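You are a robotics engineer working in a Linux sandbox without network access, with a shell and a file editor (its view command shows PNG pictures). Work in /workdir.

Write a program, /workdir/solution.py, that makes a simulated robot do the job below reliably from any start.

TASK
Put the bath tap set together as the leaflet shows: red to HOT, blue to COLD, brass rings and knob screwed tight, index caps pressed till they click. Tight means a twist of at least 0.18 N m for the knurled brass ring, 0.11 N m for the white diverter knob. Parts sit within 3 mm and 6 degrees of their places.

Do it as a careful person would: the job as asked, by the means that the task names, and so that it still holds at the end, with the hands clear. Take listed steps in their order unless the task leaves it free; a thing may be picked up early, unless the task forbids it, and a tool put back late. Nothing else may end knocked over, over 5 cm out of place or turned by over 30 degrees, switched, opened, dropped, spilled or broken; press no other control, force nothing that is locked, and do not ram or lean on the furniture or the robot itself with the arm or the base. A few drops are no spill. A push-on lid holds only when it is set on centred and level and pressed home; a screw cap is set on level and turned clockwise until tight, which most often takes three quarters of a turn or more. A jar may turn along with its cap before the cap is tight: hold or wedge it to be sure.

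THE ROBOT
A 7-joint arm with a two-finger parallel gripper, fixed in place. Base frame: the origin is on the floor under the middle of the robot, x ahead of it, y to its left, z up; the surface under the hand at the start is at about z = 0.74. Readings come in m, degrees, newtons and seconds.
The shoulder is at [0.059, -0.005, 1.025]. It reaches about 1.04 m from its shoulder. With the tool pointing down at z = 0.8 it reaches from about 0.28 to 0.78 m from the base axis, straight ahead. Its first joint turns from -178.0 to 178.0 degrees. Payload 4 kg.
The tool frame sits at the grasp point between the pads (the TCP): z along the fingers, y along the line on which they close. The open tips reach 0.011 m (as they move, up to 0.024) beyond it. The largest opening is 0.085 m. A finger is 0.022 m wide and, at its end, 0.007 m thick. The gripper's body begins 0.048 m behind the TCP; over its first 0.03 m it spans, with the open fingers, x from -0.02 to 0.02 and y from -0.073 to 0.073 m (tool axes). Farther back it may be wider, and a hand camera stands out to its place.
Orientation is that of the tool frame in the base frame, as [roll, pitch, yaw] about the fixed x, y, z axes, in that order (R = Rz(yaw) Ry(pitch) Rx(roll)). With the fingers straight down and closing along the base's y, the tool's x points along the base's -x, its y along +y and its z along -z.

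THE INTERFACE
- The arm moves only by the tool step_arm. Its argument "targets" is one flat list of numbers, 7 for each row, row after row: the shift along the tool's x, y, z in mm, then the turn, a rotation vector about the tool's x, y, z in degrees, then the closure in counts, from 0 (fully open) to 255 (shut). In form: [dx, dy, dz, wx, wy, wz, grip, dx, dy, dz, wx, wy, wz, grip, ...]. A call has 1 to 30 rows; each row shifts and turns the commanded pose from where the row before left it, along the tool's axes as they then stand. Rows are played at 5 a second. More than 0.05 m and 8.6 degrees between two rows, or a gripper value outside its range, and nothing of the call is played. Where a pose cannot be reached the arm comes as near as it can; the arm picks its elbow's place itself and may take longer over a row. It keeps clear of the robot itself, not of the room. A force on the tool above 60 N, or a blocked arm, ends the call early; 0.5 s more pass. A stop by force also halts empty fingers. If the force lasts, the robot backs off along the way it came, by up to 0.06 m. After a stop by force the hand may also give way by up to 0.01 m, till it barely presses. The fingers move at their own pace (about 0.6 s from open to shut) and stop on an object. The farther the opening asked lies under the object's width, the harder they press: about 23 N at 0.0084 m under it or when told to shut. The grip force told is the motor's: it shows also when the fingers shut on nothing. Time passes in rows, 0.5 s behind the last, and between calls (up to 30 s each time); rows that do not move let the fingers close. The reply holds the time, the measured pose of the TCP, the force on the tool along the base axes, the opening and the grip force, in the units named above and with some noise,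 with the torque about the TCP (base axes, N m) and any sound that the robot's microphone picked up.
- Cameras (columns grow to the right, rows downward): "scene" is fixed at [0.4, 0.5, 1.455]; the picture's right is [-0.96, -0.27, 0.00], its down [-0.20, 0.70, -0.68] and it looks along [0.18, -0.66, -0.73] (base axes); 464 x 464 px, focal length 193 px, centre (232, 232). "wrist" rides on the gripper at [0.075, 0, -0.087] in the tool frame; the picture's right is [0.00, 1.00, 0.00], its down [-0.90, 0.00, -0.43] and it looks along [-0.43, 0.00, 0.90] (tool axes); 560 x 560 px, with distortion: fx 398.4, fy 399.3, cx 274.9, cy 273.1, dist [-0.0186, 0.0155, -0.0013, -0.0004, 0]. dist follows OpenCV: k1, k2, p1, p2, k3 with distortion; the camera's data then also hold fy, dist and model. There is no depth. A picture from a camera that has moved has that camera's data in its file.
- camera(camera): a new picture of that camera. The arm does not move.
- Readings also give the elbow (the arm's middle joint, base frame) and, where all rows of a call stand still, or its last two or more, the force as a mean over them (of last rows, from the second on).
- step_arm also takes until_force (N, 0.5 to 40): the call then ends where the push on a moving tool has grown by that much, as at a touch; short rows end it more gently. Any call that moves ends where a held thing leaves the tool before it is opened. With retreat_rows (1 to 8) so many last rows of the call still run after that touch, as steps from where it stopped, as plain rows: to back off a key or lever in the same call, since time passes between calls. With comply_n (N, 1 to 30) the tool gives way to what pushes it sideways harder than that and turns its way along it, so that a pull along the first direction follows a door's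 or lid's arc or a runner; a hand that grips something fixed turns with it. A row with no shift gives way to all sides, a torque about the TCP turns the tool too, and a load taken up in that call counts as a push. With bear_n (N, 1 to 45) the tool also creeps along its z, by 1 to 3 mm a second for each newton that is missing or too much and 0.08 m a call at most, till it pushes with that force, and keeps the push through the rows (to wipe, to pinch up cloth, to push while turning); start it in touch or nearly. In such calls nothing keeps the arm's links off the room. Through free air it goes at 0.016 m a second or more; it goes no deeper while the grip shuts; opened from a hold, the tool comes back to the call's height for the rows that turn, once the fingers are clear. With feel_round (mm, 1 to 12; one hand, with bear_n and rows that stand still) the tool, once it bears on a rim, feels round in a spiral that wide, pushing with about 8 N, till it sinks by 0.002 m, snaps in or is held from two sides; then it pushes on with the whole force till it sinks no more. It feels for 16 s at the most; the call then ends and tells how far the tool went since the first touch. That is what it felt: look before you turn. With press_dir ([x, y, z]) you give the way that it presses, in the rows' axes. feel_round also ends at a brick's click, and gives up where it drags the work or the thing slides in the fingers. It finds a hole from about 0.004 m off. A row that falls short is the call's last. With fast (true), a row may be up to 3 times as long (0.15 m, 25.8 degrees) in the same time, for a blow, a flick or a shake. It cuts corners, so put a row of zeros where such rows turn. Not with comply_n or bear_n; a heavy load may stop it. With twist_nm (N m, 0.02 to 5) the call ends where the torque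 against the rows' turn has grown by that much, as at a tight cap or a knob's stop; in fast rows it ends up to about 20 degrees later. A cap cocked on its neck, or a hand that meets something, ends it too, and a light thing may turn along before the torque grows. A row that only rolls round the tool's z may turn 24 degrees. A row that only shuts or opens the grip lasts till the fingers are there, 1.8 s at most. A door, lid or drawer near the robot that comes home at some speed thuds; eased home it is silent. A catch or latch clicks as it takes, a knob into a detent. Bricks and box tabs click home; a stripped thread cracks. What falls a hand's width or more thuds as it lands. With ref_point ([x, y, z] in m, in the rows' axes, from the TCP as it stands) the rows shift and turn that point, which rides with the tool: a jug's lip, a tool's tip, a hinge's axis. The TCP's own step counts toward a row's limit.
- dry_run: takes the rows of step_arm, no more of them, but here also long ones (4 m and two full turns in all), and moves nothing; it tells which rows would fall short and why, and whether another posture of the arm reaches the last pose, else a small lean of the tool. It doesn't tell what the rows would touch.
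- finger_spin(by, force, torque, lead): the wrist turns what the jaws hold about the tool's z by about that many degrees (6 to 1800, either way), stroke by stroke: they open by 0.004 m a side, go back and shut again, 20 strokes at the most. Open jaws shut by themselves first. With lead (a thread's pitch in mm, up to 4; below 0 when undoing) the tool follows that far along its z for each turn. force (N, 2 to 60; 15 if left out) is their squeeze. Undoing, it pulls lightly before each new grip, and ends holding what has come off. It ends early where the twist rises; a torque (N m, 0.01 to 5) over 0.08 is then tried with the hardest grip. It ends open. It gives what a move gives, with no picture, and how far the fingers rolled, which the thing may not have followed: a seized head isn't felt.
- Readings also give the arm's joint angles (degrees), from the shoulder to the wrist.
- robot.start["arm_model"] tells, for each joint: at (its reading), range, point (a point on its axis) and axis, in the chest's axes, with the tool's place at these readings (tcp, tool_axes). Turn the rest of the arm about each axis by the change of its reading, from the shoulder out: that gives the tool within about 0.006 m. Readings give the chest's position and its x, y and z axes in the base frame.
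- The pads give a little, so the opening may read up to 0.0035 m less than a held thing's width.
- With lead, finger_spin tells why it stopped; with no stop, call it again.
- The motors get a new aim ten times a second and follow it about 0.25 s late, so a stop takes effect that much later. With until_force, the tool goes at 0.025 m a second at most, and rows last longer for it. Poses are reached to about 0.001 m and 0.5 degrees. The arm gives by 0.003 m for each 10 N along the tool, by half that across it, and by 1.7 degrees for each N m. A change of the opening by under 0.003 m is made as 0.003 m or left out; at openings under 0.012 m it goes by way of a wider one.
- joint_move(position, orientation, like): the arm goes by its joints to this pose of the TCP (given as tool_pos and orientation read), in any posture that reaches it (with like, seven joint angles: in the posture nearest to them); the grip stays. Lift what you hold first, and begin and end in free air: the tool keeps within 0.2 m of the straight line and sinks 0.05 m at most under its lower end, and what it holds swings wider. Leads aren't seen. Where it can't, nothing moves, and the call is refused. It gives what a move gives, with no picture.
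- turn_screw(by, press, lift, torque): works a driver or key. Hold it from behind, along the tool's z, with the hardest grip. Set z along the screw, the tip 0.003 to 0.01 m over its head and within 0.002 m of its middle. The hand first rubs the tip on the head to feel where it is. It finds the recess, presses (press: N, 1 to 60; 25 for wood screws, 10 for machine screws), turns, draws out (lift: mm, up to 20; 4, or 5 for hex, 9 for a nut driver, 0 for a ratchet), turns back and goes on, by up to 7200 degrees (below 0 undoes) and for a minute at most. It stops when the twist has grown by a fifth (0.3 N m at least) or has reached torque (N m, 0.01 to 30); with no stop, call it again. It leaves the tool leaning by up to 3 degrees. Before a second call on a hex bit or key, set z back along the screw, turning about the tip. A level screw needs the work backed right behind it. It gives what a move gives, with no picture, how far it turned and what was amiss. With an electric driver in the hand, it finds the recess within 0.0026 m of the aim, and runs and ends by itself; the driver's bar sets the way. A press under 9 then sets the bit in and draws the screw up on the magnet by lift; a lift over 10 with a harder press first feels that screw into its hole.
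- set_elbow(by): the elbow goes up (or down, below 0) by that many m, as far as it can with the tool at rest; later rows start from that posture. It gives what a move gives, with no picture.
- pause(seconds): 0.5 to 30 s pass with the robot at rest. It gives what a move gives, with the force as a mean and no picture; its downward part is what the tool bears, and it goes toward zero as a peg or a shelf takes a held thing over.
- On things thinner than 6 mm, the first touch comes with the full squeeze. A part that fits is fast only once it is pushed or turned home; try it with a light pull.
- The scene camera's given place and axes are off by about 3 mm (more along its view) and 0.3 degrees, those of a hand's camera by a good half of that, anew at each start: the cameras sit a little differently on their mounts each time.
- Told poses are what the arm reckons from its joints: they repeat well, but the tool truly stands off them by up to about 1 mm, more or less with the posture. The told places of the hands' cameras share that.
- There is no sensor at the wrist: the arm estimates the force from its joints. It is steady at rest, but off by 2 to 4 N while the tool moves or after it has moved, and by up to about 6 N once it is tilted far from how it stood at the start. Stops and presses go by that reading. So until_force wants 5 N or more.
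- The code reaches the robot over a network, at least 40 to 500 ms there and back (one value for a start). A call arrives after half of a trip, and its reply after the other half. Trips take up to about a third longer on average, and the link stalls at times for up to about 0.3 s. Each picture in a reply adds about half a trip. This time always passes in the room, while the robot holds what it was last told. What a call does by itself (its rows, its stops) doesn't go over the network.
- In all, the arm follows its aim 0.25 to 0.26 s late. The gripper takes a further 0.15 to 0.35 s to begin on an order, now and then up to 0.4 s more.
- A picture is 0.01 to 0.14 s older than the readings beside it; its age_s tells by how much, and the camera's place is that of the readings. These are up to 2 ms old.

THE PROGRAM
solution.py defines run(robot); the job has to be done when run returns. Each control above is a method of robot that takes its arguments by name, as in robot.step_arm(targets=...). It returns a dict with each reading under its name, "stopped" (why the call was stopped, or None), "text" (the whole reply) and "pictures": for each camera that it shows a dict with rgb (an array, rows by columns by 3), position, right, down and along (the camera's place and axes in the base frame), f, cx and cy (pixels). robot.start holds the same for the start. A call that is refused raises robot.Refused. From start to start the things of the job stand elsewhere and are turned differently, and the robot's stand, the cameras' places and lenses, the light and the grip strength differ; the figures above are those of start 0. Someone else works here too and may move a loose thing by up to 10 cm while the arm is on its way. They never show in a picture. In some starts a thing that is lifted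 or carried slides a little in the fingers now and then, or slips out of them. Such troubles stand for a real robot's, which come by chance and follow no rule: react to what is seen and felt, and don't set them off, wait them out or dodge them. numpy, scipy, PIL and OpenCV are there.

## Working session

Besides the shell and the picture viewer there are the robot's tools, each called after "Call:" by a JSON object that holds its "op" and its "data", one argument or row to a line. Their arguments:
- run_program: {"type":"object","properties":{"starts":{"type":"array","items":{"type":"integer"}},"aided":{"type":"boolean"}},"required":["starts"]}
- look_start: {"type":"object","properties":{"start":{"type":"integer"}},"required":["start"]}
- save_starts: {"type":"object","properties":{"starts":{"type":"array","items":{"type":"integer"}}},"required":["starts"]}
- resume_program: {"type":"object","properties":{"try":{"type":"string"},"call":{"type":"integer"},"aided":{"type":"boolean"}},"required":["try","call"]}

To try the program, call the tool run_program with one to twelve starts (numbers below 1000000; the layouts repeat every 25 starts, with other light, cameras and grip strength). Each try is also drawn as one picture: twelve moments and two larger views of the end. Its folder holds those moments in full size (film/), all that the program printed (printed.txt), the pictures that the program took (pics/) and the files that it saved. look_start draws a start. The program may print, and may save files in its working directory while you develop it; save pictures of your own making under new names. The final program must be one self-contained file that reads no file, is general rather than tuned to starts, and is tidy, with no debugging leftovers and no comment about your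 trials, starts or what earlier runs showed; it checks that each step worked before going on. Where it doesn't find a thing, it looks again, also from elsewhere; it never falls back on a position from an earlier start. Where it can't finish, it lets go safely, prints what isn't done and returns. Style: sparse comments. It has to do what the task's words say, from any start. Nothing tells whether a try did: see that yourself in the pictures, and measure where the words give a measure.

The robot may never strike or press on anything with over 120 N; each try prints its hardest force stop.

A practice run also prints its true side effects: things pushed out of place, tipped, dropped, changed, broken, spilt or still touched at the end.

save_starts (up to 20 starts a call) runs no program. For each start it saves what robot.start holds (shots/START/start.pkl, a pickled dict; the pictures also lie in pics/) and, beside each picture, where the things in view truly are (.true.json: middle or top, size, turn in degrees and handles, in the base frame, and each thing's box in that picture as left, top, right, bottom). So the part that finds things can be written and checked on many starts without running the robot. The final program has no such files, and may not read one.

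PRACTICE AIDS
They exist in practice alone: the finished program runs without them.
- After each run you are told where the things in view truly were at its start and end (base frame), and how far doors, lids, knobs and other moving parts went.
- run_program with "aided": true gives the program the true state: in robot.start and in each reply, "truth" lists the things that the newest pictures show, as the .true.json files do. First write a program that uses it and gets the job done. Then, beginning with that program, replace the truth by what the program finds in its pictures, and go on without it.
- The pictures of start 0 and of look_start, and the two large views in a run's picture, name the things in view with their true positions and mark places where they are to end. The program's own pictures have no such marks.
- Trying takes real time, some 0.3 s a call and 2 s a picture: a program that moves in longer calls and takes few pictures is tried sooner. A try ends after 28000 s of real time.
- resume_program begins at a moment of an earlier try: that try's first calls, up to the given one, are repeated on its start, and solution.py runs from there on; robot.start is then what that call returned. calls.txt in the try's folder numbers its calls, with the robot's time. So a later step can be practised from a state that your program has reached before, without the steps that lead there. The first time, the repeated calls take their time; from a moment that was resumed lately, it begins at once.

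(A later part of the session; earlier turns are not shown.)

```bash
cd /workdir && cat src/c_arm.py src/d_things.py src/g_plan.py
```

```text
# ---------------------------------------------------------------- arm

SHOULDER = np.array([0.06, 0.0, 1.025])
UPPER_ARM, FOREARM, HAND = 0.421, 0.314, 0.31
WIDEST = 0.085


def tool_axes(pointing, yaw):
    """Fingers along `pointing`; swung back to straight down, the camera's side would head to `yaw`."""
    return swing(-UP, pointing) @ turn(UP, yaw) @ np.diag([1.0, -1.0, -1.0])


def posture(pose):
    """Joint angles that reach the pose with the elbow up, or None."""
    span = pose.p - HAND * pose.axis - SHOULDER
    far = np.linalg.norm(span)
    if not 0.26 < far < 0.715:
        return None
    base = azimuth(span)
    bend = np.degrees(np.arccos((far ** 2 - UPPER_ARM ** 2 - FOREARM ** 2) / (2 * UPPER_ARM * FOREARM)))
    shoulder = angle(UP, span) - np.degrees(np.arcsin(FOREARM * np.sin(np.radians(bend)) / far))
    across = heading(base + 90)
    forearm = turn(across, shoulder + bend) @ UP
    hinge = unit(np.cross(forearm, pose.axis))
    twist = np.degrees(np.arctan2(np.cross(hinge, across) @ forearm, hinge @ across))
    roll = np.degrees(np.arctan2(pose.R[:, 0] @ hinge, -pose.R[:, 1] @ hinge))
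    return np.array([base, shoulder, 0, bend, twist, angle(forearm, pose.axis), roll])


def strain(pose):
    """How awkward a pose is for the arm; infinite where it is out of reach."""
    q = posture(pose)
    if q is None or q[5] > 108 or abs(q[4]) > 150 or abs(q[6]) > 160:
        return np.inf
    excess = [(42 - q[3]) / 14, (28 - q[5]) / 10, (q[5] - 95) / 12, (abs(q[4]) - 90) / 40, (abs(q[6]) - 110) / 45]
    return float(np.sum(np.maximum(excess, 0) ** 2))


class Arm:
    """Keeps track of the commanded pose (`aim`), from which all rows count."""

    def __init__(self, robot):
        self.robot = robot
        self.opening, self.clicks = WIDEST, 0
        self.read(robot.start)
        self.resync()

    def read(self, reply):
        self.reply = reply
        self.pose = Pose(Rot.from_euler("xyz", reply["orientation"], degrees=True).as_matrix(), reply["tool_pos"])
        self.force = np.array(reply["force"])
        self.width = reply["gripper_width"]
        self.joints = np.array(reply["joint angles"])
        self.clicks += any("heard" in line and ("snap" in line or "click" in line) for line in reply["text"].splitlines())
        return reply["stopped"]

    def resync(self):
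        self.aim, self.settled = self.pose, 1

    def row(self, shift=(0, 0, 0), spin=(0, 0, 0), opening=None):
        opening = self.opening if opening is None else opening
        return [*np.divide(shift, MM), *spin, np.clip((WIDEST - opening) / WIDEST * 255, 0, 255)]

    def play(self, rows, **options):
        for first in range(0, len(rows), 30):
            targets = [float(x) for row in rows[first:first + 30] for x in row]
            stopped = self.read(self.robot.step_arm(targets=targets, **options))
            if stopped:
                return stopped

    def between(self, start, goal, roll):
        """Poses from start to goal, turning the way that the last joint allows."""
        ends = []
        for pose, near in ((start, roll), (goal, None)):
            lean = swing(-UP, pose.axis)
            q = posture(pose)
            near = near if near is not None else 0 if q is None else q[6]
            middle = azimuth(pose.p - SHOULDER) + near
            ends.append(np.r_[pose.p, rotvec(lean), middle + wrap(azimuth(lean.T @ pose.R[:, 0]) - middle)])

        def at(share):
            v = ends[0] + share * (ends[1] - ends[0])
            return Pose(cv2.Rodrigues(v[3:6])[0] @ tool_axes(-UP, v[6]), v[:3])
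        change = ends[1] - ends[0]
        return at, np.hypot(np.degrees(np.linalg.norm(change[3:6])), change[6])

    def move(self, *goals, step=0.048, sweep=8.0, rest=0, **options):
        rows, here, roll = [], self.aim, self.joints[6]
        for goal in goals:
            at, degrees = self.between(here, goal, roll)
            count = int(max(np.linalg.norm(goal.p - here.p) / step, degrees / sweep)) + 1
            for i in range(count):
                there = at((i + 1) / count)
                change = here.inv @ there
                rows.append(self.row(change.p, np.degrees(rotvec(change.R))))
                here = there
            roll = None
        stopped = self.play(rows + [self.row()] * rest, **options)
        miss = self.pose.offset(here)
        if stopped or np.linalg.norm(miss[:3]) > 4 * MM or np.linalg.norm(miss[3:]) > 0.04:
            self.resync()
        else:
            self.settled += 1
            self.aim = here.nudged(miss / self.settled)
        return stopped

    def settle(self, goal, **options):
        """Moves to the goal and takes out what is left of the error."""
        stopped = self.move(goal, rest=1, **options)
        for _ in range(2):
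            miss = self.pose.offset(goal)
            if stopped or np.linalg.norm(miss[:2]) < 0.3 * MM and np.linalg.norm(miss[3:]) < 0.01:
                break
            self.resync()
            stopped = self.move(goal, rest=1, **options)
        return stopped

    def bear(self, force, direction, rows=8, **options):
        """Pushes that way with that force, and stays pressed on."""
        stopped = self.play([self.row()] * rows, bear_n=force, press_dir=(direction @ self.pose.R).tolist(), **options)
        self.aim, self.settled = self.pose.shifted(direction * 0.3 * MM * force), 1
        return stopped

    def grip(self, opening):
        self.opening = opening
        self.play([self.row()])

    def spin(self, **options):
        stopped = self.read(self.robot.finger_spin(**options))
        self.resync()
        return stopped

    def unwind(self, goal):
        """Goes to a pose in free air by the joints, ending with the elbow up."""
        self.read(self.robot.joint_move(position=goal.p.tolist(), like=posture(goal).tolist(),
                                        orientation=Rot.from_matrix(goal.R).as_euler("xyz", degrees=True).tolist()))
        self.resync()

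    def raise_elbow(self):
        if abs(self.joints[2]) > 35:
            self.read(self.robot.set_elbow(by=0.15))
# ---------------------------------------------------------------- the tap set

TABLE, BOARD_TOP = 0.74, 0.75
BOARD = Shape(Box((-325, 325), (-120, 120), (-10, 0), drawn=12))
HOT, MIDDLE, COLD = -0.075, 0.0, 0.075
LABELS = {"red": np.array([HOT, -0.04, 0.022]), "blue": np.array([COLD, -0.04, 0.022])}
PLINTH = Box((-125, 125), (-50, 50), (0, 20), drawn=6)
FITTINGS = [
    *[Turned([(0, 26), (30, 26), (25.05, 31.5), (25.05, 72.1), (17.4, 72.1), (17.4, 84), (13.8, 84), (13.8, 58), (0, 58)],
             Pose(p=(x, 0, 0)), crease=30) for x in (HOT, COLD)],
    *[Box((x / MM - 25, x / MM + 25), (-47, -33), (20, 22.4), drawn=3) for x in (HOT, COLD)],
    rod(14, 60, 78.4), Turned([(0, 78.4), (2.9, 78.4), (2.9, 103.5), (1.5, 105), (0, 105)], crease=60),
    rod(15, -50, 50, along((1, 0, 0), (0, 0, 48)), False), rod(20, 26, 60, drawn=False),
    rod(11.5, 0, 112, along((0, -1, 0.08), (0, 0, 44)), False),
    rod(12, 0, 32, along((0, -0.3, -1), (0, -110, 57)), False)]
BODY = Shape(PLINTH, *FITTINGS)
PLINTH_SIDES = [Box(x, y, (0, 21)) for s in (-1, 1) for x, y in (((-125, 125), (48 * s, 50 * s)), ((123 * s, 125 * s), (-50, 50)))]


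class Kind:
    """A sort of part. Its origin is the middle of its foot, which has the radius `foot`.

    `bands` are where to grip it (radius, from, to) and `tips` how high the finger tips stay once it is on the body.
    It can lie at the tilts in `rests`, looks the same every `period` degrees and is seated with `push` newtons."""

    def __init__(self, name, shape, colours, bands, foot, tips, rests=(0, 90, 180), period=0, push=0, follows_stem=False):
        self.name, self.shape, self.colours, self.rests = name, shape, colours, rests
        self.period, self.push, self.follows_stem = period, push, follows_stem
        self.bands, self.foot, self.tips = np.array(bands) * MM, foot * MM, tips * MM
        self.points = np.concatenate([piece.skin(5 * MM) for piece in shape.pieces])
        self.mouth = Shape(rod(shape.pieces[0].profile[0, 0] / MM or foot, 0, 0.1))


STEM = Shape(Turned([(0, 35.7), (3.95, 35.7), (3.95, 74.3), (3.1, 76), (0, 76)], crease=70))


def cartridge(colour):
    return Kind(f"{colour} cartridge", Shape(rod(12.5, 0, 35.7), *STEM.pieces), {colour: 1, "brass": 0.6, "white": -0.3},
                [(3.95, 40, 72), (12.5, 0, 35)], 12.5, 42, (0, 90), push=16)


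def index_cap(colour):
    dome = Turned([(4.4, 0), (10.4, 0), (10.4, 10.5), (7, 12.3), (0, 13), (0, 8), (4.4, 8)], crease=45)
    return Kind(f"{colour} index cap", Shape(dome), {colour: 1}, [(10.4, 0, 10.5)], 10.4, 3, follows_stem=True)


def cross_handle():
    spoke = [(0, 11.5), (3.4, 11.5), (3.4, 19.5), (5.2, 22), (5.2, 26), (4.1, 27), (0, 27)]
    spokes = [Turned(spoke, along(heading(90 * i), (0, 0, 17)), crease=80) for i in range(4)]
    hub = Turned([(4.4, 0), (11.8, 0), (11.8, 24), (4.4, 24)])
    return Kind("cross handle", Shape(hub, *spokes), {"grey": 1, "white": 1, "dark": 0.3, "green": -0.2, "wood": -0.4},
                [(29, 13, 21)], 11.8, 9, (0, 180), period=90, push=8, follows_stem=True)


RED_CARTRIDGE, BLUE_CARTRIDGE = cartridge("red"), cartridge("blue")
RED_CAP, BLUE_CAP = index_cap("red"), index_cap("blue")
HANDLE = cross_handle()
RING = Kind("brass ring", Shape(Turned([(18, 0), (20.4, 0), (20.4, 21.3), (6.35, 21.3), (6.35, 18.5), (18, 18.5)])),
            {"brass": 1, "white": 0.7, "dark": 0.2, "green": -0.3, "wood": -0.4}, [(20.4, 0, 21)], 20.4, 8)
SHROUD = Kind("chrome shroud",
              Shape(Turned([(22, 0), (24, 0), (24, 25.7), (17, 30), (6.35, 31), (6.35, 28), (22, 24)], crease=30)),
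              {"grey": 1, "white": 1, "dark": 0.3, "green": -0.1, "wood": -0.2}, [(24, 0, 25)], 24, 8, push=8)
COLLAR = Kind("black collar", Shape(Turned([(3.5, 0), (10.8, 0), (10.8, 16), (3.5, 16)])),
              {"dark": 1, "grey": 0.5, "brass": 0, "wood": -0.6}, [(10.8, 0, 16)], 10.8, 4, (0, 90), push=8)
KNOB = Kind("white knob",
            Shape(Turned([(3.25, 0), (9.1, 0), (13.95, 7.7), (13.95, 20.6), (9.1, 24.9), (0, 25), (0, 12), (3.25, 12)], crease=52)),
            {"white": 1, "grey": 0.6, "wood": -0.6}, [(13.95, 8, 20.5)], 9.1, 6)


class Step:
    """Heights of the part's foot over the body's: level with the `top` of what guides it, `threaded` on that,
    at `rest`, and `home`, once screwed or pressed."""

    def __init__(self, kind, x, top, threaded, rest, home=None, lead=0, torque=0):
        self.kind, self.x, self.lead, self.torque = kind, x, lead, torque
        self.top, self.threaded, self.rest, self.home = np.array([top, threaded, rest, home or rest]) * MM
        self.name = kind.name + {HOT: " (HOT)", MIDDLE: "", COLD: " (COLD)"}[x]


LEAFLET = [[Step(RED_CARTRIDGE, HOT, 84, 78, 58), Step(BLUE_CARTRIDGE, COLD, 84, 78, 58)],
           [Step(RING, x, 134, 110, 81, 75, lead=1.5, torque=0.27) for x in (HOT, COLD)],
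           [Step(SHROUD, x, 134, 101, 72.1) for x in (HOT, COLD)],
           [Step(COLLAR, MIDDLE, 105, 100, 78.4)],
           [Step(KNOB, MIDDLE, 105, 102, 100, 94.4, lead=1.0, torque=0.17)],
           [Step(HANDLE, x, 134, 128, 103) for x in (HOT, COLD)],
           [Step(RED_CAP, HOT, 134, 130, 128, 127), Step(BLUE_CAP, COLD, 134, 130, 128, 127)]]
# ---------------------------------------------------------------- planning

PLAY = 12 * MM
CAMERA = np.array([0.075, 0, -0.087])
DOWNWARD = np.diag([1.0, -1.0, -1.0])
Grip = namedtuple("Grip", "cost width pose")
Plan = namedtuple("Plan", "cost width pick held target")


@lru_cache(None)
def hand_points(width_mm):
    """Points on the hand, opened round a thing of that width and shut on it, and the margin that each needs."""
    pieces = hand_pieces(min(width_mm + round(PLAY / MM), 85))
    fine = [pieces[i].skin(6 * MM) for i in (0, 1, 5, 6)] + [hand_pieces(width_mm)[i].corners for i in (0, 5)]
    coarse = [piece.skin(16 * MM) for i, piece in enumerate(pieces) if i not in (0, 1, 5, 6)]
    fine, coarse = np.concatenate(fine), np.concatenate(coarse)
    return np.r_[fine, coarse], np.repeat([0, 6 * MM], [len(fine), len(coarse)])


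def crowding(world, tool, width, ignore=None, wanted=6 * MM):
    """The cost of having the hand there; infinite where it would touch something."""
    points, margins = hand_points(round(width / MM))
    points = tool(points)
    gap = (world.gaps(points, ignore) - margins).min()
    if gap < 1.2 * MM:
        return np.inf
    return 4 * max(1 - gap / wanted, 0) ** 2 + min(max(0.01 - world.from_clutter(points).min(), 0) / 0.012, 5) ** 2


def effort(tool):
    lean, cost = angle(tool.axis, -UP), strain(tool)
    return np.inf if lean > 62 or cost == np.inf else cost + (lean / 45) ** 2 + (posture(tool)[6] / 160) ** 2


@lru_cache(None)
def grips(kind, pitch):
    """Ways to hold the part with the fingers that many degrees off its axis, the firmest first."""
    R, found = turn([0, 1, 0], pitch) @ DOWNWARD, []
    for (radius, low, high), aside, depth in product(kind.bands, (0, -5, 5), np.arange(2, 19, 1.5)):
        tip = tip_depth(2 * radius)
        pose = Pose(R, (low + high) / 2 * UP - R @ [aside * MM, 0, tip - depth * MM])
        line = pose.local(np.linspace(low, high, 40)[:, None] * UP)
        on_pad = (np.abs(line[:, 0]) < 10 * MM) & (line[:, 2] < tip - 0.7 * MM) & (line[:, 2] > tip - 30 * MM)
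        held, wanted = on_pad.mean() * (high - low), min(high - low, 14 * MM if radius > 5 * MM else 26 * MM)
        if held > 0.35 * wanted and pose.local(kind.points)[:, 2].min() > -0.044:
            found.append(Grip(6 * max(1 - held / wanted, 0) ** 2 + 0.1 * bool(aside) + depth / 60, 2 * radius, pose))
    return sorted(found, key=lambda grip: grip.cost)


def spun(kind, pose):
    """The part's pose turned about its own axis in all the ways that look the same."""
    if not kind.period:
        level = np.cross(UP, pose.axis if abs(pose.axis[2]) < 0.999 else pose.p - SHOULDER)
        pose = pose @ Pose(turn(UP, azimuth(level @ pose.R) - 90))
    return [pose @ Pose(turn(UP, spin)) for spin in range(0, 360, kind.period or 15)]


def plan_move(world, part, targets, steepest=170, limit=60):
    """The cheapest way to take the part to one of the targets, which come as (cost, pose)."""
    kind, best = part.kind, Plan(limit, 0, None, None, None)
    targets = [(cost, pose) for cost, target in targets for pose in spun(kind, target)]
    places, picks = {}, []
    for pitch in range(-steepest, steepest + 1, 10):
        if grips(kind, pitch):
            sample = grips(kind, pitch)[0].pose
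            sources = [(effort(pose @ sample), pose) for pose in spun(kind, part.pose)]
            if min(cost for cost, _ in sources) < limit:
                places[pitch] = sorted([(cost + effort(pose @ sample), pose) for cost, pose in targets],
                                       key=lambda place: place[0])[:10]
                picks += [(cost + abs(pitch) / 40, pitch, pose) for cost, pose in sources]
    for pick_cost, pitch, source in sorted(picks, key=lambda pick: pick[0] + places[pick[1]][0][0]):
        misses = 0
        for grip in grips(kind, pitch):
            cost, pick = pick_cost + grip.cost, source @ grip.pose
            if cost + places[pitch][0][0] >= best.cost or misses > 5:
                break
            tips = np.concatenate([hand_pieces(round(grip.width / MM))[i].corners for i in (0, 5)])
            if world.gaps(pick(tips), part).min() < 4 * MM:
                continue
            if world.gaps((places[pitch][0][1] @ grip.pose)(tips), part).min() < 2 * MM:
                continue
            misses += 1
            cost += crowding(world, pick, grip.width, part)
            if cost + places[pitch][0][0] < best.cost:
                cost += crowding(world, pick.shifted(-0.03 * pick.axis), grip.width, part)
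            for place_cost, target in places[pitch]:
                if cost + place_cost < best.cost:
                    total = cost + place_cost + crowding(world, target @ grip.pose, grip.width, part, 4 * MM)
                    if total < best.cost:
                        best = Plan(total, grip.width, pick, grip.pose.inv, target)
    return best if best.pick else None


def resting_places(world, kind, pose, ignore=None):
    """Free places on the board where the part can be put down: upright, or else on its side, or else as it lies."""
    near, tilt = pose.p, angle(pose.axis, UP)
    spots = world.board(level_grid(0.27, 0.015))
    spots = spots[np.abs(world.board.local(spots)[:, 1]) < 0.08]
    things = [s.middle for s in world.loose if s is not ignore] + list(world.body(BODY.corners))
    room = np.linalg.norm((spots[:, None] - things)[..., :2], axis=2).min(1)
    room = np.minimum(room, BODY.distance(world.body.local(spots + 0.01 * UP)))
    reach = np.linalg.norm((spots - SHOULDER)[:, :2], axis=1)
    costs = (np.maximum(0.085 - room, 0) / 0.02) ** 2 + ((reach - 0.52) / 0.1) ** 2 + np.linalg.norm(spots - near, axis=1) / 0.15
    targets = []
    for _ in range(2):
        spot, cost = spots[costs.argmin()], costs.min()
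        costs[np.linalg.norm(spots - spot, axis=1) < 0.08] = np.inf
        outward = azimuth(spot - SHOULDER)
        attitudes = [(0, turn(UP, outward + a)) for a in range(0, kind.period or 1, 30)]
        if tilt > 50:
            lean = np.degrees(np.arctan2(kind.foot, kind.shape.middle[2])) * 0.4
            attitudes += [(1, turn(heading(outward + a), lean)) for a in range(0, 360, 45)]
            attitudes += [(12 + extra, turn(heading(outward + a), side)) for a in (0, 180, 45, 135, 225, 315)
                          for extra, side in ((-1, 76), (0, 90), (2, 102)) if side <= 90 or 90 in kind.rests]
        if np.linalg.norm(spot - near) > 0.05:
            attitudes += [(32, turn(UP, a) @ pose.R) for a in range(0, 360, 30 if 20 < tilt < 160 or kind.period else 360)]
        targets += [(cost + extra, world.rest(kind, R, spot, BOARD_TOP + MM)) for extra, R in attitudes]
    return targets


def plan_fetch(world, part, step):
    """A plan for the part, and whether that leads straight to its seat."""
    plan = direct = plan_move(world, part, [(0, world.body @ Pose(p=(step.x, 0, step.rest)))], 20)
    if not direct or direct.cost > 4:
        places = resting_places(world, part.kind, part.pose, part)
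        plan = plan_move(world, part, places, limit=direct.cost - 2 if direct else 90) or direct
    return plan, plan is direct


def plan_drag(world, part):
    """A tool pose with the shut finger tips on top of the part, and the pull that brings it into the open."""
    skin, pulls = part.pose(part.kind.points), []
    tightest = min(world.gaps(skin, part).min(), 0) - MM
    for pull in [length * heading(a) for length in (0.07, 0.03) for a in range(0, 360, 15)]:
        if all(world.gaps(skin + share * pull, part).min() > tightest for share in np.linspace(0.1, 1, 7)):
            end = part.middle + pull
            room = min(BODY.distance(world.body.local(end)), world.from_clutter(end) + 0.02)
            off_board = BOARD.distance(world.board.local(end) * [1, 1, 0])
            pulls.append((((np.hypot(*end[:2]) - 0.58) / 0.15) ** 2 + (off_board - room) / 0.012, pull))
    pulls = sorted(pulls, key=lambda option: option[0])[:8]
    tips = np.concatenate([hand_pieces(0)[i].skin(4 * MM) for i in (0, 5)])
    leans = [(0, 0), *product((15, 30, 45, 58), range(0, 360, 30))]
    best = 40, None
    for (lean, way), yaw in product(leans, range(0, 360, 30)):
        R = tool_axes(turn(heading(way), lean) @ -UP, yaw)
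        points = tips @ R.T
        lowest = points[points[:, 2] < points[:, 2].min() + MM].mean(0)
        tool = Pose(R, (*(part.middle - lowest)[:2], skin[:, 2].max() - lowest[2]))
        tool = tool.shifted(-part.kind.shape.distance(part.pose.local(tool(tips))).min() * UP)
        cost = effort(tool) + lean / 15
        if pulls and cost + pulls[0][0] < best[0]:
            cost += crowding(world, tool, -PLAY, part) + crowding(world, tool.shifted(-0.03 * tool.axis), -PLAY, part)
        for extra, pull in pulls:
            if cost + extra < best[0]:
                extra += max(crowding(world, tool.shifted(share * pull), -PLAY, part) for share in (0.25, 0.6, 1))
                best = min(best, (cost + extra, (tool, pull)), key=lambda option: option[0])
    return best[1]


def plan_view(world, point, width, distances, apart=(), spins=(0, -45, 45, -90, 90), aims=None):
    """A tool pose that shows the point, from another side than the camera positions in `apart`."""
    outward, options = azimuth(point - SHOULDER), []
    for spin, lean, (back, aside), distance in product(
            spins, (0, 12, 24, 36), aims or [*product((8, 20), (-21, 0, 21)), (34, 0)], distances):
        R = tool_axes(turn(heading(outward - 90), lean) @ -UP, outward + spin)
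        sight = R @ unit([-np.tan(np.radians(back)), np.tan(np.radians(aside)), 1])
        tool = Pose(R, point - distance * sight - R @ CAMERA)
        cost = strain(tool) + (spin / 70) ** 2 + (lean / 30) ** 2 + (distance - distances[0]) / 0.04
        cost += ((angle(sight, -UP) - 27) / 12) ** 2 + sum(max(36 - angle(point - eye, sight), 0) ** 2 / 60 for eye in apart)
        options.append((cost, tool))
    best, ring = (np.inf, None), point + level_grid(0.015, 0.015)
    for cost, tool in sorted(options, key=lambda option: option[0]):
        if cost >= best[0]:
            break
        if world.body:
            cost += crowding(world, tool, width, wanted=0.03)
            for pieces, pose in [(FITTINGS, world.body)] * int(point[2] < 0.8):
                cost += 8 * np.any([p.blocks(pose.local(ring), pose.local(tool(CAMERA))) for p in pieces], 0).mean()
        best = min(best, (cost, tool), key=lambda option: option[0])
    return best[1]


def plan_route(world, arm, goal, load):
    """Poses from the present one to the goal, raised as far as the hand and the points of its load need."""
    at, degrees = arm.between(arm.aim, goal, arm.joints[6])
    length = np.linalg.norm((goal.p - arm.aim.p)[:2])
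    count = int(max(np.linalg.norm(goal.p - arm.aim.p) / 0.03, degrees / 7.5)) + 1
    poses = [at(i / count) for i in range(count + 1)]
    points, margins = hand_points(max(round((arm.width - PLAY) / MM), 0))
    points, margins = np.r_[points, load], np.r_[margins, np.zeros(len(load))]
    heights = []
    for pose in poses[1:-1]:
        for lift in np.arange(0, 0.25, 0.01):
            there = pose(points) + lift * UP
            if (world.gaps(there) - margins).min() > 0.016 and world.from_clutter(there).min() > -lift / 6:
                break
        heights.append(pose.p[2] + lift if lift else 0)
    needed = np.array([0, 0, *heights, 0, 0])
    needed = np.max([needed[:-2], needed[1:-1], needed[2:]], 0)
    steps = np.arange(count + 1)
    needed = (needed - np.abs(steps - steps[:, None]) * max(length / count, 0.012)).max(1)
    raised = [pose.shifted(max(z - pose.p[2], 0) * UP) for pose, z in zip(poses, needed)]
    return [pose for i, pose in enumerate(raised) if 0 < i < count or pose.p[2] > poses[i].p[2]] + [goal]
```

```bash
cd /workdir && cat src/f_world.py
```

```text
# ---------------------------------------------------------------- what is where

STOCK = {RED_CARTRIDGE: 1, BLUE_CARTRIDGE: 1, RING: 2, SHROUD: 2, COLLAR: 1, KNOB: 1, HANDLE: 2, RED_CAP: 1, BLUE_CAP: 1}
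CELL = 0.01
GRID = np.stack([*np.meshgrid(*[np.arange(-120, 121) * CELL] * 2), np.full((241, 241), TABLE + 5 * MM)], -1)


def slid(pose):
    """For fitting something that stands flat: a shift along x and y and a turn about the vertical."""
    return lambda v: pose.nudged([v[0], v[1], 0, 0, 0, v[2]])


def level_grid(reach, step):
    steps = np.arange(-reach, reach + step / 2, step)
    return np.array([(x, y, 0) for x in steps for y in steps])


def find_board(view):
    r, g, b = view.pick(view.image, view.project(GRID)).transpose(2, 0, 1) + 4
    green = np.float32((g > 1.12 * r) & (g > b) & view.shows(GRID))
    around, best = GRID[80:161, 80:161], (0.0, None)
    for yaw in range(0, 180, 3):
        frame = Pose(turn(UP, yaw), (0, 0, BOARD_TOP))
        out = BOARD.distance(frame.local(around))
        fits = cv2.filter2D(green, -1, np.float32((out < 0) - (0 < out) * (out < 0.04) * 1.0) / (out < 0).sum())
        row, column = np.unravel_index(fits.argmax(), fits.shape)
        if fits.max() > best[0]:
            best = fits.max(), frame.shifted(GRID[row, column] * [1, 1, 0])
    return best[1] if best[0] > 0.35 else None


Fitted = namedtuple("Fitted", "step kind pose")


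class World:
    def __init__(self, board):
        self.board = board
        self.body = None
        self.bare = np.zeros(GRID.shape[:2], bool)
        self.clutter = np.ones(GRID.shape[:2])
        self.loose = []
        self.fitted = []

    # -- the board, the body and what stands around them

    def settle_board(self, views):
        lens = views[0].lens
        spots = self.board(level_grid(0.3, 0.01) * [1, 0.3, 1])
        shades = np.concatenate([v.pick(v.image, v.project(spots))[v.shows(spots)] for v in views])
        lens.gain = BOARD_COLOUR / np.median(shades[shades[:, 1] > shades[:, 0]], 0)
        for view in views:
            view.update()
        place = slid(self.board)
        self.board = place(fit(BOARD, views, place, [0.02, 0.02, 0.05], [25, 16, 10, 6, 4]))

    def find_body(self, views):
        """Each patch that could be a label suggests where the body stands."""
        guesses = [self.body] if self.body else []
        for view, (colour, label) in product(views, LABELS.items()):
            for blob in view.blobs(cv2.morphologyEx(view.has(colour), cv2.MORPH_CLOSE, disc(2))):
                (x, y), sides, yaw = cv2.minAreaRect(np.float32(view.ground(blob, BOARD_TOP + label[2])[:, :2] / MM))
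                if 36 < max(sides) < 62 and 8 < min(sides) < 24:
                    for flip in (0, 180):
                        R = turn(UP, yaw + flip + 90 * (sides[1] > sides[0]))
                        guess = Pose(R, np.array([x * MM, y * MM, BOARD_TOP + label[2]]) - R @ label)
                        if all(np.linalg.norm(guess.p - other.p) > 6 * MM for other in guesses):
                            guesses.append(guess)
        fits = [self.fit_body(guess, views) for guess in guesses]
        merit, pose = max(fits, key=lambda f: f[0], default=(0, None))
        if merit > 0:
            self.body = pose
        return merit > 0

    def board_edge(self, point):
        """The outward direction of the board's long edge nearest to the point, and how far beyond it that lies."""
        across = self.board.local(point)[1]
        return self.board.R[:, 1] * np.sign(across), abs(across) - 0.12

    def stances(self, guess):
        """The body stands flat or, where it overhangs the board, perhaps with one end down on the table."""
        flat = Pose(turn(UP, azimuth(guess.R[:, 0])), (*guess.p[:2], BOARD_TOP))
        outward, beyond = self.board_edge(flat.p)
        ends = beyond + (flat(PLINTH.corners) - flat.p) @ outward
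        if ends.min() > 0:
            return [flat.shifted((TABLE - BOARD_TOP) * UP)]
        if beyond < -0.03:
            return [flat]
        hinge = Pose(p=flat.p - beyond * outward)
        tip = Pose(turn(np.cross(UP, outward), np.degrees((BOARD_TOP - TABLE) / ends.max())))
        return [flat, hinge @ tip @ hinge.inv @ flat]

    def fit_body(self, guess, views, as_it_stood=False):
        views = [view.without(self.fitted_pieces(guess), 4) for view in views]
        shifts, fits = level_grid(0.012, MM), []
        for stance in [guess] if as_it_stood else self.stances(guess):
            tries = [stance.nudged([0, 0, 0, 0, 0, a]) for a in (-0.04, -0.02, 0, 0.02, 0.04)]
            echoes = np.array([sum(view.echo(BODY, pose, shifts) for view in views) for pose in tries])
            place = slid(tries[echoes.max(1).argmax()].shifted(shifts[echoes.max(0).argmax()]))
            pose = place(fit(BODY, views, place, [0.005, 0.005, 0.05], [4, 3, 2, 2]))
            seen, length = outline(BODY, pose, views)
            fits.append((seen - (0.35 if stance.axis[2] > 0.9999 else 0.38) * length - 20, pose))
        return max(fits, key=lambda f: f[0])

    def track_body(self, views):
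        """One close picture can't tell the stances apart."""
        merit, pose = self.fit_body(self.body, views, len(views) == 1)
        if merit > 0:
            self.body = pose
        return merit > 0

    def calibrate(self, views):
        """Finds the camera's true place on the hand from how the body seems to shift as the hand rolls."""
        rates, shifts = [0.05 * np.eye(5)], [np.zeros(5)]
        for view in views:
            merit, pose = self.fit_body(self.body, [view])
            if merit > 0:
                ray = pose.p + 0.06 * UP - view.pose.p
                rates.append(np.c_[np.eye(2), ((np.outer(ray, UP) / ray[2] - np.eye(3)) @ view.pose.R)[:2]])
                shifts.append((pose.p - self.body.p)[:2])
        rough = np.linalg.lstsq(np.concatenate(rates), np.concatenate(shifts))[0]
        place, lens = slid(self.body.shifted([*rough[:2], 0])), views[0].lens

        def mount(v):
            return lens.mount.shifted(rough[2:]).nudged(v[3:])
        values = fit(BODY, views, place, [0.01, 0.01, 0.1] + [0.003] * 3 + [0.004] * 3, [5, 4, 3, 3, 2, 2], mount=mount)
        self.body, lens.mount, lens.slack = place(values), mount(values), 4
        for view in views:
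            view.update()
        return all(self.shows_body(view) for view in views)

    def shows_body(self, view):
        seen, length = outline(BODY, self.body, [view.without(self.fitted_pieces(self.body), 4)])
        return seen > 0.42 * length + 20

    def map_clutter(self, views):
        """Signed distance from the large patches beside the board that no picture has shown to be bare table."""
        self.bare |= BOARD.distance(self.board.local(GRID)) < CELL
        self.bare |= BODY.distance(self.body.local(GRID)) < 0.05
        for view in views:
            wood = view.pick(cv2.blur(np.float32(view.has("wood")), (5, 5)), view.project(GRID)) > 0.9
            # Brown that doesn't join up with the table is print on the leaflet.
            patch = cv2.connectedComponents(np.uint8(wood), connectivity=4)[1]
            self.bare |= np.isin(patch, patch[wood & self.bare])
        taken = cv2.morphologyEx(np.uint8(~self.bare), cv2.MORPH_CLOSE, disc(1))
        taken = cv2.morphologyEx(taken, cv2.MORPH_OPEN, disc(4))
        outside, inside = [cv2.distanceTransform(m, cv2.DIST_L2, 5) for m in (1 - taken, taken)]
        self.clutter = (outside - inside) * CELL

    def from_clutter(self, points):
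        """Whatever stands around is taken to lean away from the board, as the leaflet does."""
        q = self.board.local(points)
        away = unit(np.stack([q[..., 0] - np.clip(q[..., 0], -0.22, 0.22), q[..., 1], 0 * q[..., 2]], -1))
        foot = self.board(q - away * np.clip(q[..., 2:], 0, 0.27) / 2)
        at = np.clip(np.round(foot[..., :2] / CELL).astype(int) + 120, 0, 240)
        return np.maximum(self.clutter[at[..., 1], at[..., 0]], q[..., 2] - 0.27)

    def level(self, point):
        """The height of what a thing would stand on there."""
        if PLINTH.distance(self.body.local(point) * [1, 1, 0] + 0.01 * UP) < 0:
            return self.body.p[2] + 22 * MM
        return BOARD_TOP if BOARD.distance(self.board.local(point) * [1, 1, 0] - 0.005 * UP) < 0 else TABLE

    def fitted_pieces(self, body):
        return [(s.kind.shape.pieces, body @ s.pose) for s in self.fitted]

    def past_body(self, view):
        return view.without([(FITTINGS + PLINTH_SIDES, self.body), *self.fitted_pieces(self.body)])

    # -- the loose parts

    def rest(self, kind, R, middle, level):
        low = (kind.shape.corners @ R[2]).min()
        return Pose(R, (*(middle - R @ kind.shape.middle)[:2], level - low))

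    def attitudes(self, kind, spot, closely):
        """Levels and orientations in which a part could lie there; the flat ones come marked."""
        around = level_grid(kind.shape.size, kind.shape.size / 2)
        levels = np.array([self.level(spot + shift) for shift in around])
        poses = [(level, tilt, way, True) for level, tilt in product(set(levels), kind.rests)
                 for way in (range(0, 360, 20 if closely else 30) if tilt % 180 else [0])]
        if np.ptp(levels):
            downhill = azimuth((levels.mean() - levels) @ around)
            poses += [(levels.min(), tilt, downhill + way, False) for tilt in (16, 32, 65, 115, 148, 164)
                      for way in (-25, 0, 25)]
        if closely:
            poses += [(levels.min(), tilt, way, False) for tilt in (55, 125) for way in range(0, 360, 45)]
        for level, tilt, way, flat in poses:
            for spin in range(0, kind.period or 1, 15 if flat else 30) if tilt <= max(kind.rests) else ():
                yield level, turn(heading(way + 90), tilt) @ turn(UP, spin), flat

    def refine(self, kind, pose, level, flat, views):
        middle, lying = pose(kind.shape.middle), abs(pose.axis[2]) < 0.1

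        def place(v):
            R = cv2.Rodrigues(v[3:])[0] @ pose.R
            return self.rest(kind, R, middle + v[:3], level).shifted(v[2] * UP)
        lean = 0.25 if not flat else 0.02 if lying else 1e-6
        spread = [0.01, 0.01, 1e-6 if flat else 0.5 * MM, lean, lean, 0.3]
        density = np.mean([view.density(middle) for view in views])
        reaches = [max(2, round(mm * density)) for mm in (4, 3, 2, 1.5, 1, 1)]
        found = Sighting(kind, place(fit(kind.shape, views, place, spread, reaches)), views)
        seen, length = outline(kind.mouth, found.pose, views, [(kind.shape, found.pose)])
        found.score += 4 * min(seen - 0.55 * length, 0)
        found.score *= 0.92 if not flat else 0.95 if pose.axis[2] < 0.9 else 1
        return found

    def recognise(self, kind, spot, views, closely):
        """The best way to lay a part of this kind on what the pictures show near the spot."""
        shifts, guesses = level_grid(0.02, 2 * MM), []
        for level, R, flat in self.attitudes(kind, spot, closely):
            pose = self.rest(kind, R, spot, level)
            merit = sum(view.cover(kind, pose, shifts)[0] / 12 + view.echo(kind.shape, pose, shifts) for view in views)
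            guesses.append((merit.max(), pose.shifted(shifts[merit.argmax()]), level, flat))
        guesses.sort(key=lambda g: -g[0])
        groups, found = [], []
        for merit, pose, level, flat in guesses:
            group = flat, level, round(pose.axis[2]) if flat else pose.axis[2] > 0
            doubtful = closely and len(found) < 36 and all(s.edge < 0.72 for s in found)
            if doubtful or group not in groups and merit > 0.7 * guesses[0][0]:
                groups.append(group)
                found.append(self.refine(kind, pose, level, flat, views))
                if closely and abs(pose.axis[2]) < 0.1 and found[-1].edge > 0.5:
                    turned = self.rest(kind, turn(UP, 180) @ found[-1].pose.R, found[-1].middle, level)
                    found.append(self.refine(kind, turned, level, flat, views))
        return max(found, key=lambda s: s.score, default=None)

    def candidates(self, spot, views):
        """The kinds whose colours and size suit what is at the spot."""
        shifts, covers = level_grid(0.02, 2 * MM), {}
        for kind in STOCK:
            poses = [self.rest(kind, turn(UP, a), spot, self.level(spot)) for a in range(0, kind.period or 1, 30)]
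            covers[kind] = max(sum(view.cover(kind, pose, shifts)[0] for view in views).max() for pose in poses)
        return [kind for kind in STOCK if covers[kind] > max(0.5 * max(covers.values()), 40)]

    def patches(self, views):
        """What the pictures show that is neither board nor table, as (view number, pixels); upright sights first."""
        patches = []
        for i, view in enumerate(views):
            mask = view.free - view.has("green", "wood")
            mask[mask > 0] = self.from_clutter(view.ground(np.argwhere(mask)[:, ::-1], TABLE)) > CELL
            for blob in view.blobs(cv2.morphologyEx(mask, cv2.MORPH_OPEN, disc(2))):
                spot = view.ground(blob.mean(0), BOARD_TOP)[0]
                if len(blob) / view.density(spot) ** 2 < 7000:
                    patches.append((angle(view.pose.p - spot, UP), i, blob))
        return [patch[1:] for patch in sorted(patches, key=lambda patch: patch[0])]

    def observe(self, views, focus=None):
        """Brings the loose parts up to date with the pictures; those at the focus are measured closely."""
        def close(point):
            return focus is not None and np.linalg.norm((point - focus)[:2]) < 0.035

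        def showing(point):
            return [view for view in views if view.shows(point)][:4]

        def accept(part, among):
            among.append(part)
            views[:] = [view.without([(part.kind.shape.pieces, part.pose)], 3) for view in views]
        views = [self.past_body(view) for view in views]
        found, unseen, tried = [], [], []
        for part in self.loose:
            clear = [view for view in views if view.shows(part.pose(part.kind.points)).mean() > 0.8]
            again = Sighting(part.kind, part.pose, clear)
            if not close(part.middle) and (not clear or again.colour > 0.3 and again.edge > 0.25):
                accept(part, found if clear else unseen)
        patches = self.patches(views)
        while patches:
            i, blob = patches.pop(0)
            blob = blob[views[i].pick(views[i].free, blob) > 0]
            if not len(blob):
                continue
            spot = views[i].ground(blob.mean(0), BOARD_TOP + 0.01)[0]
            if (len(blob) / views[i].density(spot) ** 2 < 70 or not showing(spot)
                    or any(np.linalg.norm(spot - other) < 0.006 for other in tried)):
                continue
            tried.append(spot)
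            options = [self.recognise(kind, spot, showing(spot), close(spot))
                       for kind in self.candidates(spot, showing(spot))]
            best = max(filter(None, options), key=lambda s: s.score, default=None)
            if (best and best.in_view > 0.6 and best.colour > 0.3 and best.edge > 0.42 and self.from_clutter(best.middle) > 0
                    and BODY.distance(self.body.local(best.pose(best.kind.points))).min() > -4 * MM):
                accept(best, found)
                patches.append((i, blob))
        self.loose = []
        for part in sorted(found, key=lambda s: -s.edge) + unseen:
            if [s.kind for s in self.loose + self.fitted].count(part.kind) < STOCK[part.kind]:
                self.loose.append(part)

    def still_shows(self, part, view):
        views, place = [self.past_body(view)], slid(part.pose)
        seen, length = outline(part.kind.shape, place(fit(part.kind.shape, views, place, [MM, MM, 0.02], [5, 3])), views)
        return seen > 0.38 * length - 5

    # -- parts on the body and in the hand

    def on_seat(self, step, views):
        """The step's part, if it is somewhere on the line above its seat."""
        kind, seat = step.kind, self.body @ Pose(p=(step.x, 0, step.home))
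        others = [(s.kind.shape, self.body @ s.pose) for s in self.fitted if s.step.x == step.x and s.step is not step]
        others.append((BODY, self.body))
        views = [view.without([(shape.pieces, pose) for shape, pose in others if pose.p[2] > seat.p[2] + 0.015])
                 for view in views]
        heights = np.arange(-MM, step.top + 3 * MM - step.home, MM)[:, None, None] * UP
        shifts = (heights + level_grid(3 * MM, MM)).reshape(-1, 3) @ seat.R.T
        found = []
        for spin in range(0, kind.period or 1, 15):
            pose = seat @ Pose(turn(UP, spin))
            merit = sum(view.cover(kind, pose, shifts)[0] / 12 + view.echo(kind.shape, pose, shifts) for view in views)
            found.append((merit.max(), pose.shifted(shifts[merit.argmax()])))
        sightings = []
        for pose in (max(found, key=lambda f: f[0])[1], seat, seat.shifted((step.rest - step.home) * seat.axis)):
            values = fit(kind.shape, views, pose.nudged, [MM, MM, 3 * MM, 0.04, 0.04, 0.1], [7, 5, 4, 3, 2, 2], others)
            sightings.append(Sighting(kind, pose.nudged(values), views, others))
        best = max(sightings, key=lambda s: s.score)
        return best if best.edge > 0.42 and best.colour > 0.15 else None

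    def guide(self, step, view):
        """The frame of what the step's part slides onto: the cartridge's stem may lean in its socket."""
        stack = [s for s in self.fitted if s.step.x == step.x]
        if step.x == MIDDLE or not stack:
            return self.body @ Pose(p=(step.x, 0, 0))
        cartridge, pose = stack[0], self.body @ stack[0].pose
        others = [(s.kind.shape, self.body @ s.pose) for s in stack[1:]]

        def place(v):
            return pose.nudged([0, 0, 0, *v, 0])
        pose = place(fit(STEM, [view], place, [0.015, 0.015], [7, 5, 4, 3, 2], others))
        return Pose(swing(self.body.axis, pose.axis) @ self.body.R, pose([0, 0, -cartridge.pose.p[2]]))

    def in_hand(self, kind, expected, view):
        """Where the part sits in the tool's frame; it may have sagged, slid or swung between the pads."""
        pad = Pose(p=(0, 0, tip_depth(view.opening) - 0.008))
        down, snug = -UP @ view.tool.R, [0.4 * MM, 0.2 * MM, 0.4 * MM, 0.015]

        def measure(start, spread):
            def place(v):
                swung = Pose(cv2.Rodrigues(np.array([0, v[3], 0]))[0], v[:3] + v[4] * down)
                return view.tool @ pad @ swung @ pad.inv @ start
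            return Sighting(kind, place(fit(kind.shape, [view], place, spread, [8, 6, 4, 3, 3])), [view])
        firm = measure(expected, snug + [1e-6])
        options = [(0.08, measure(expected.shifted(sag * MM * down), snug + [2 * MM])) for sag in range(-6, 25, 3)]
        shifts, guesses = level_grid(0.018, MM)[:, [0, 2, 1]], []
        for pitch in range(-40, 41, 8):
            pose = pad @ Pose(turn([0, 1, 0], pitch)) @ pad.inv @ expected
            there, moves = view.tool @ pose, shifts @ view.tool.R.T
            merit = view.cover(kind, there, moves)[0] / 12 + view.echo(kind.shape, there, moves)
            merit *= 1 - np.abs(shifts) @ [12, 0, 4]
            guesses.append((merit.max(), 0.14 + abs(pitch) / 200, pose.shifted(shifts[merit.argmax()])))
        options += [(doubt, measure(pose, [2 * MM, 0.2 * MM, 3 * MM, 0.1, 1e-6]))
                    for _, doubt, pose in sorted(guesses, key=lambda g: -g[0])[:4]]
        best = max([(0, firm)] + options, key=lambda o: o[1].edge * min(o[1].length / firm.length, 1) - o[0])[1]
        return view.tool.inv @ best.pose if best.edge > 0.35 else None

    # -- room to move

    def gaps(self, points, ignore=None):
        """Each point's distance from the firm things. The level surfaces are known better and count as farther."""
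        gaps = np.minimum(points[:, 2] - TABLE, BOARD.distance(self.board.local(points))) + 3 * MM
        things = [(s.kind.shape, s.pose) for s in self.loose if s is not ignore]
        if self.body:
            things += [(BODY, self.body)] + [(s.kind.shape, self.body @ s.pose) for s in self.fitted]
        for shape, pose in things:
            q = pose.local(points)
            near = ((q > shape.low - 0.03) & (q < shape.high + 0.03)).all(1)
            if near.any():
                gaps[near] = np.minimum(gaps[near], shape.distance(q[near]))
        return gaps
```

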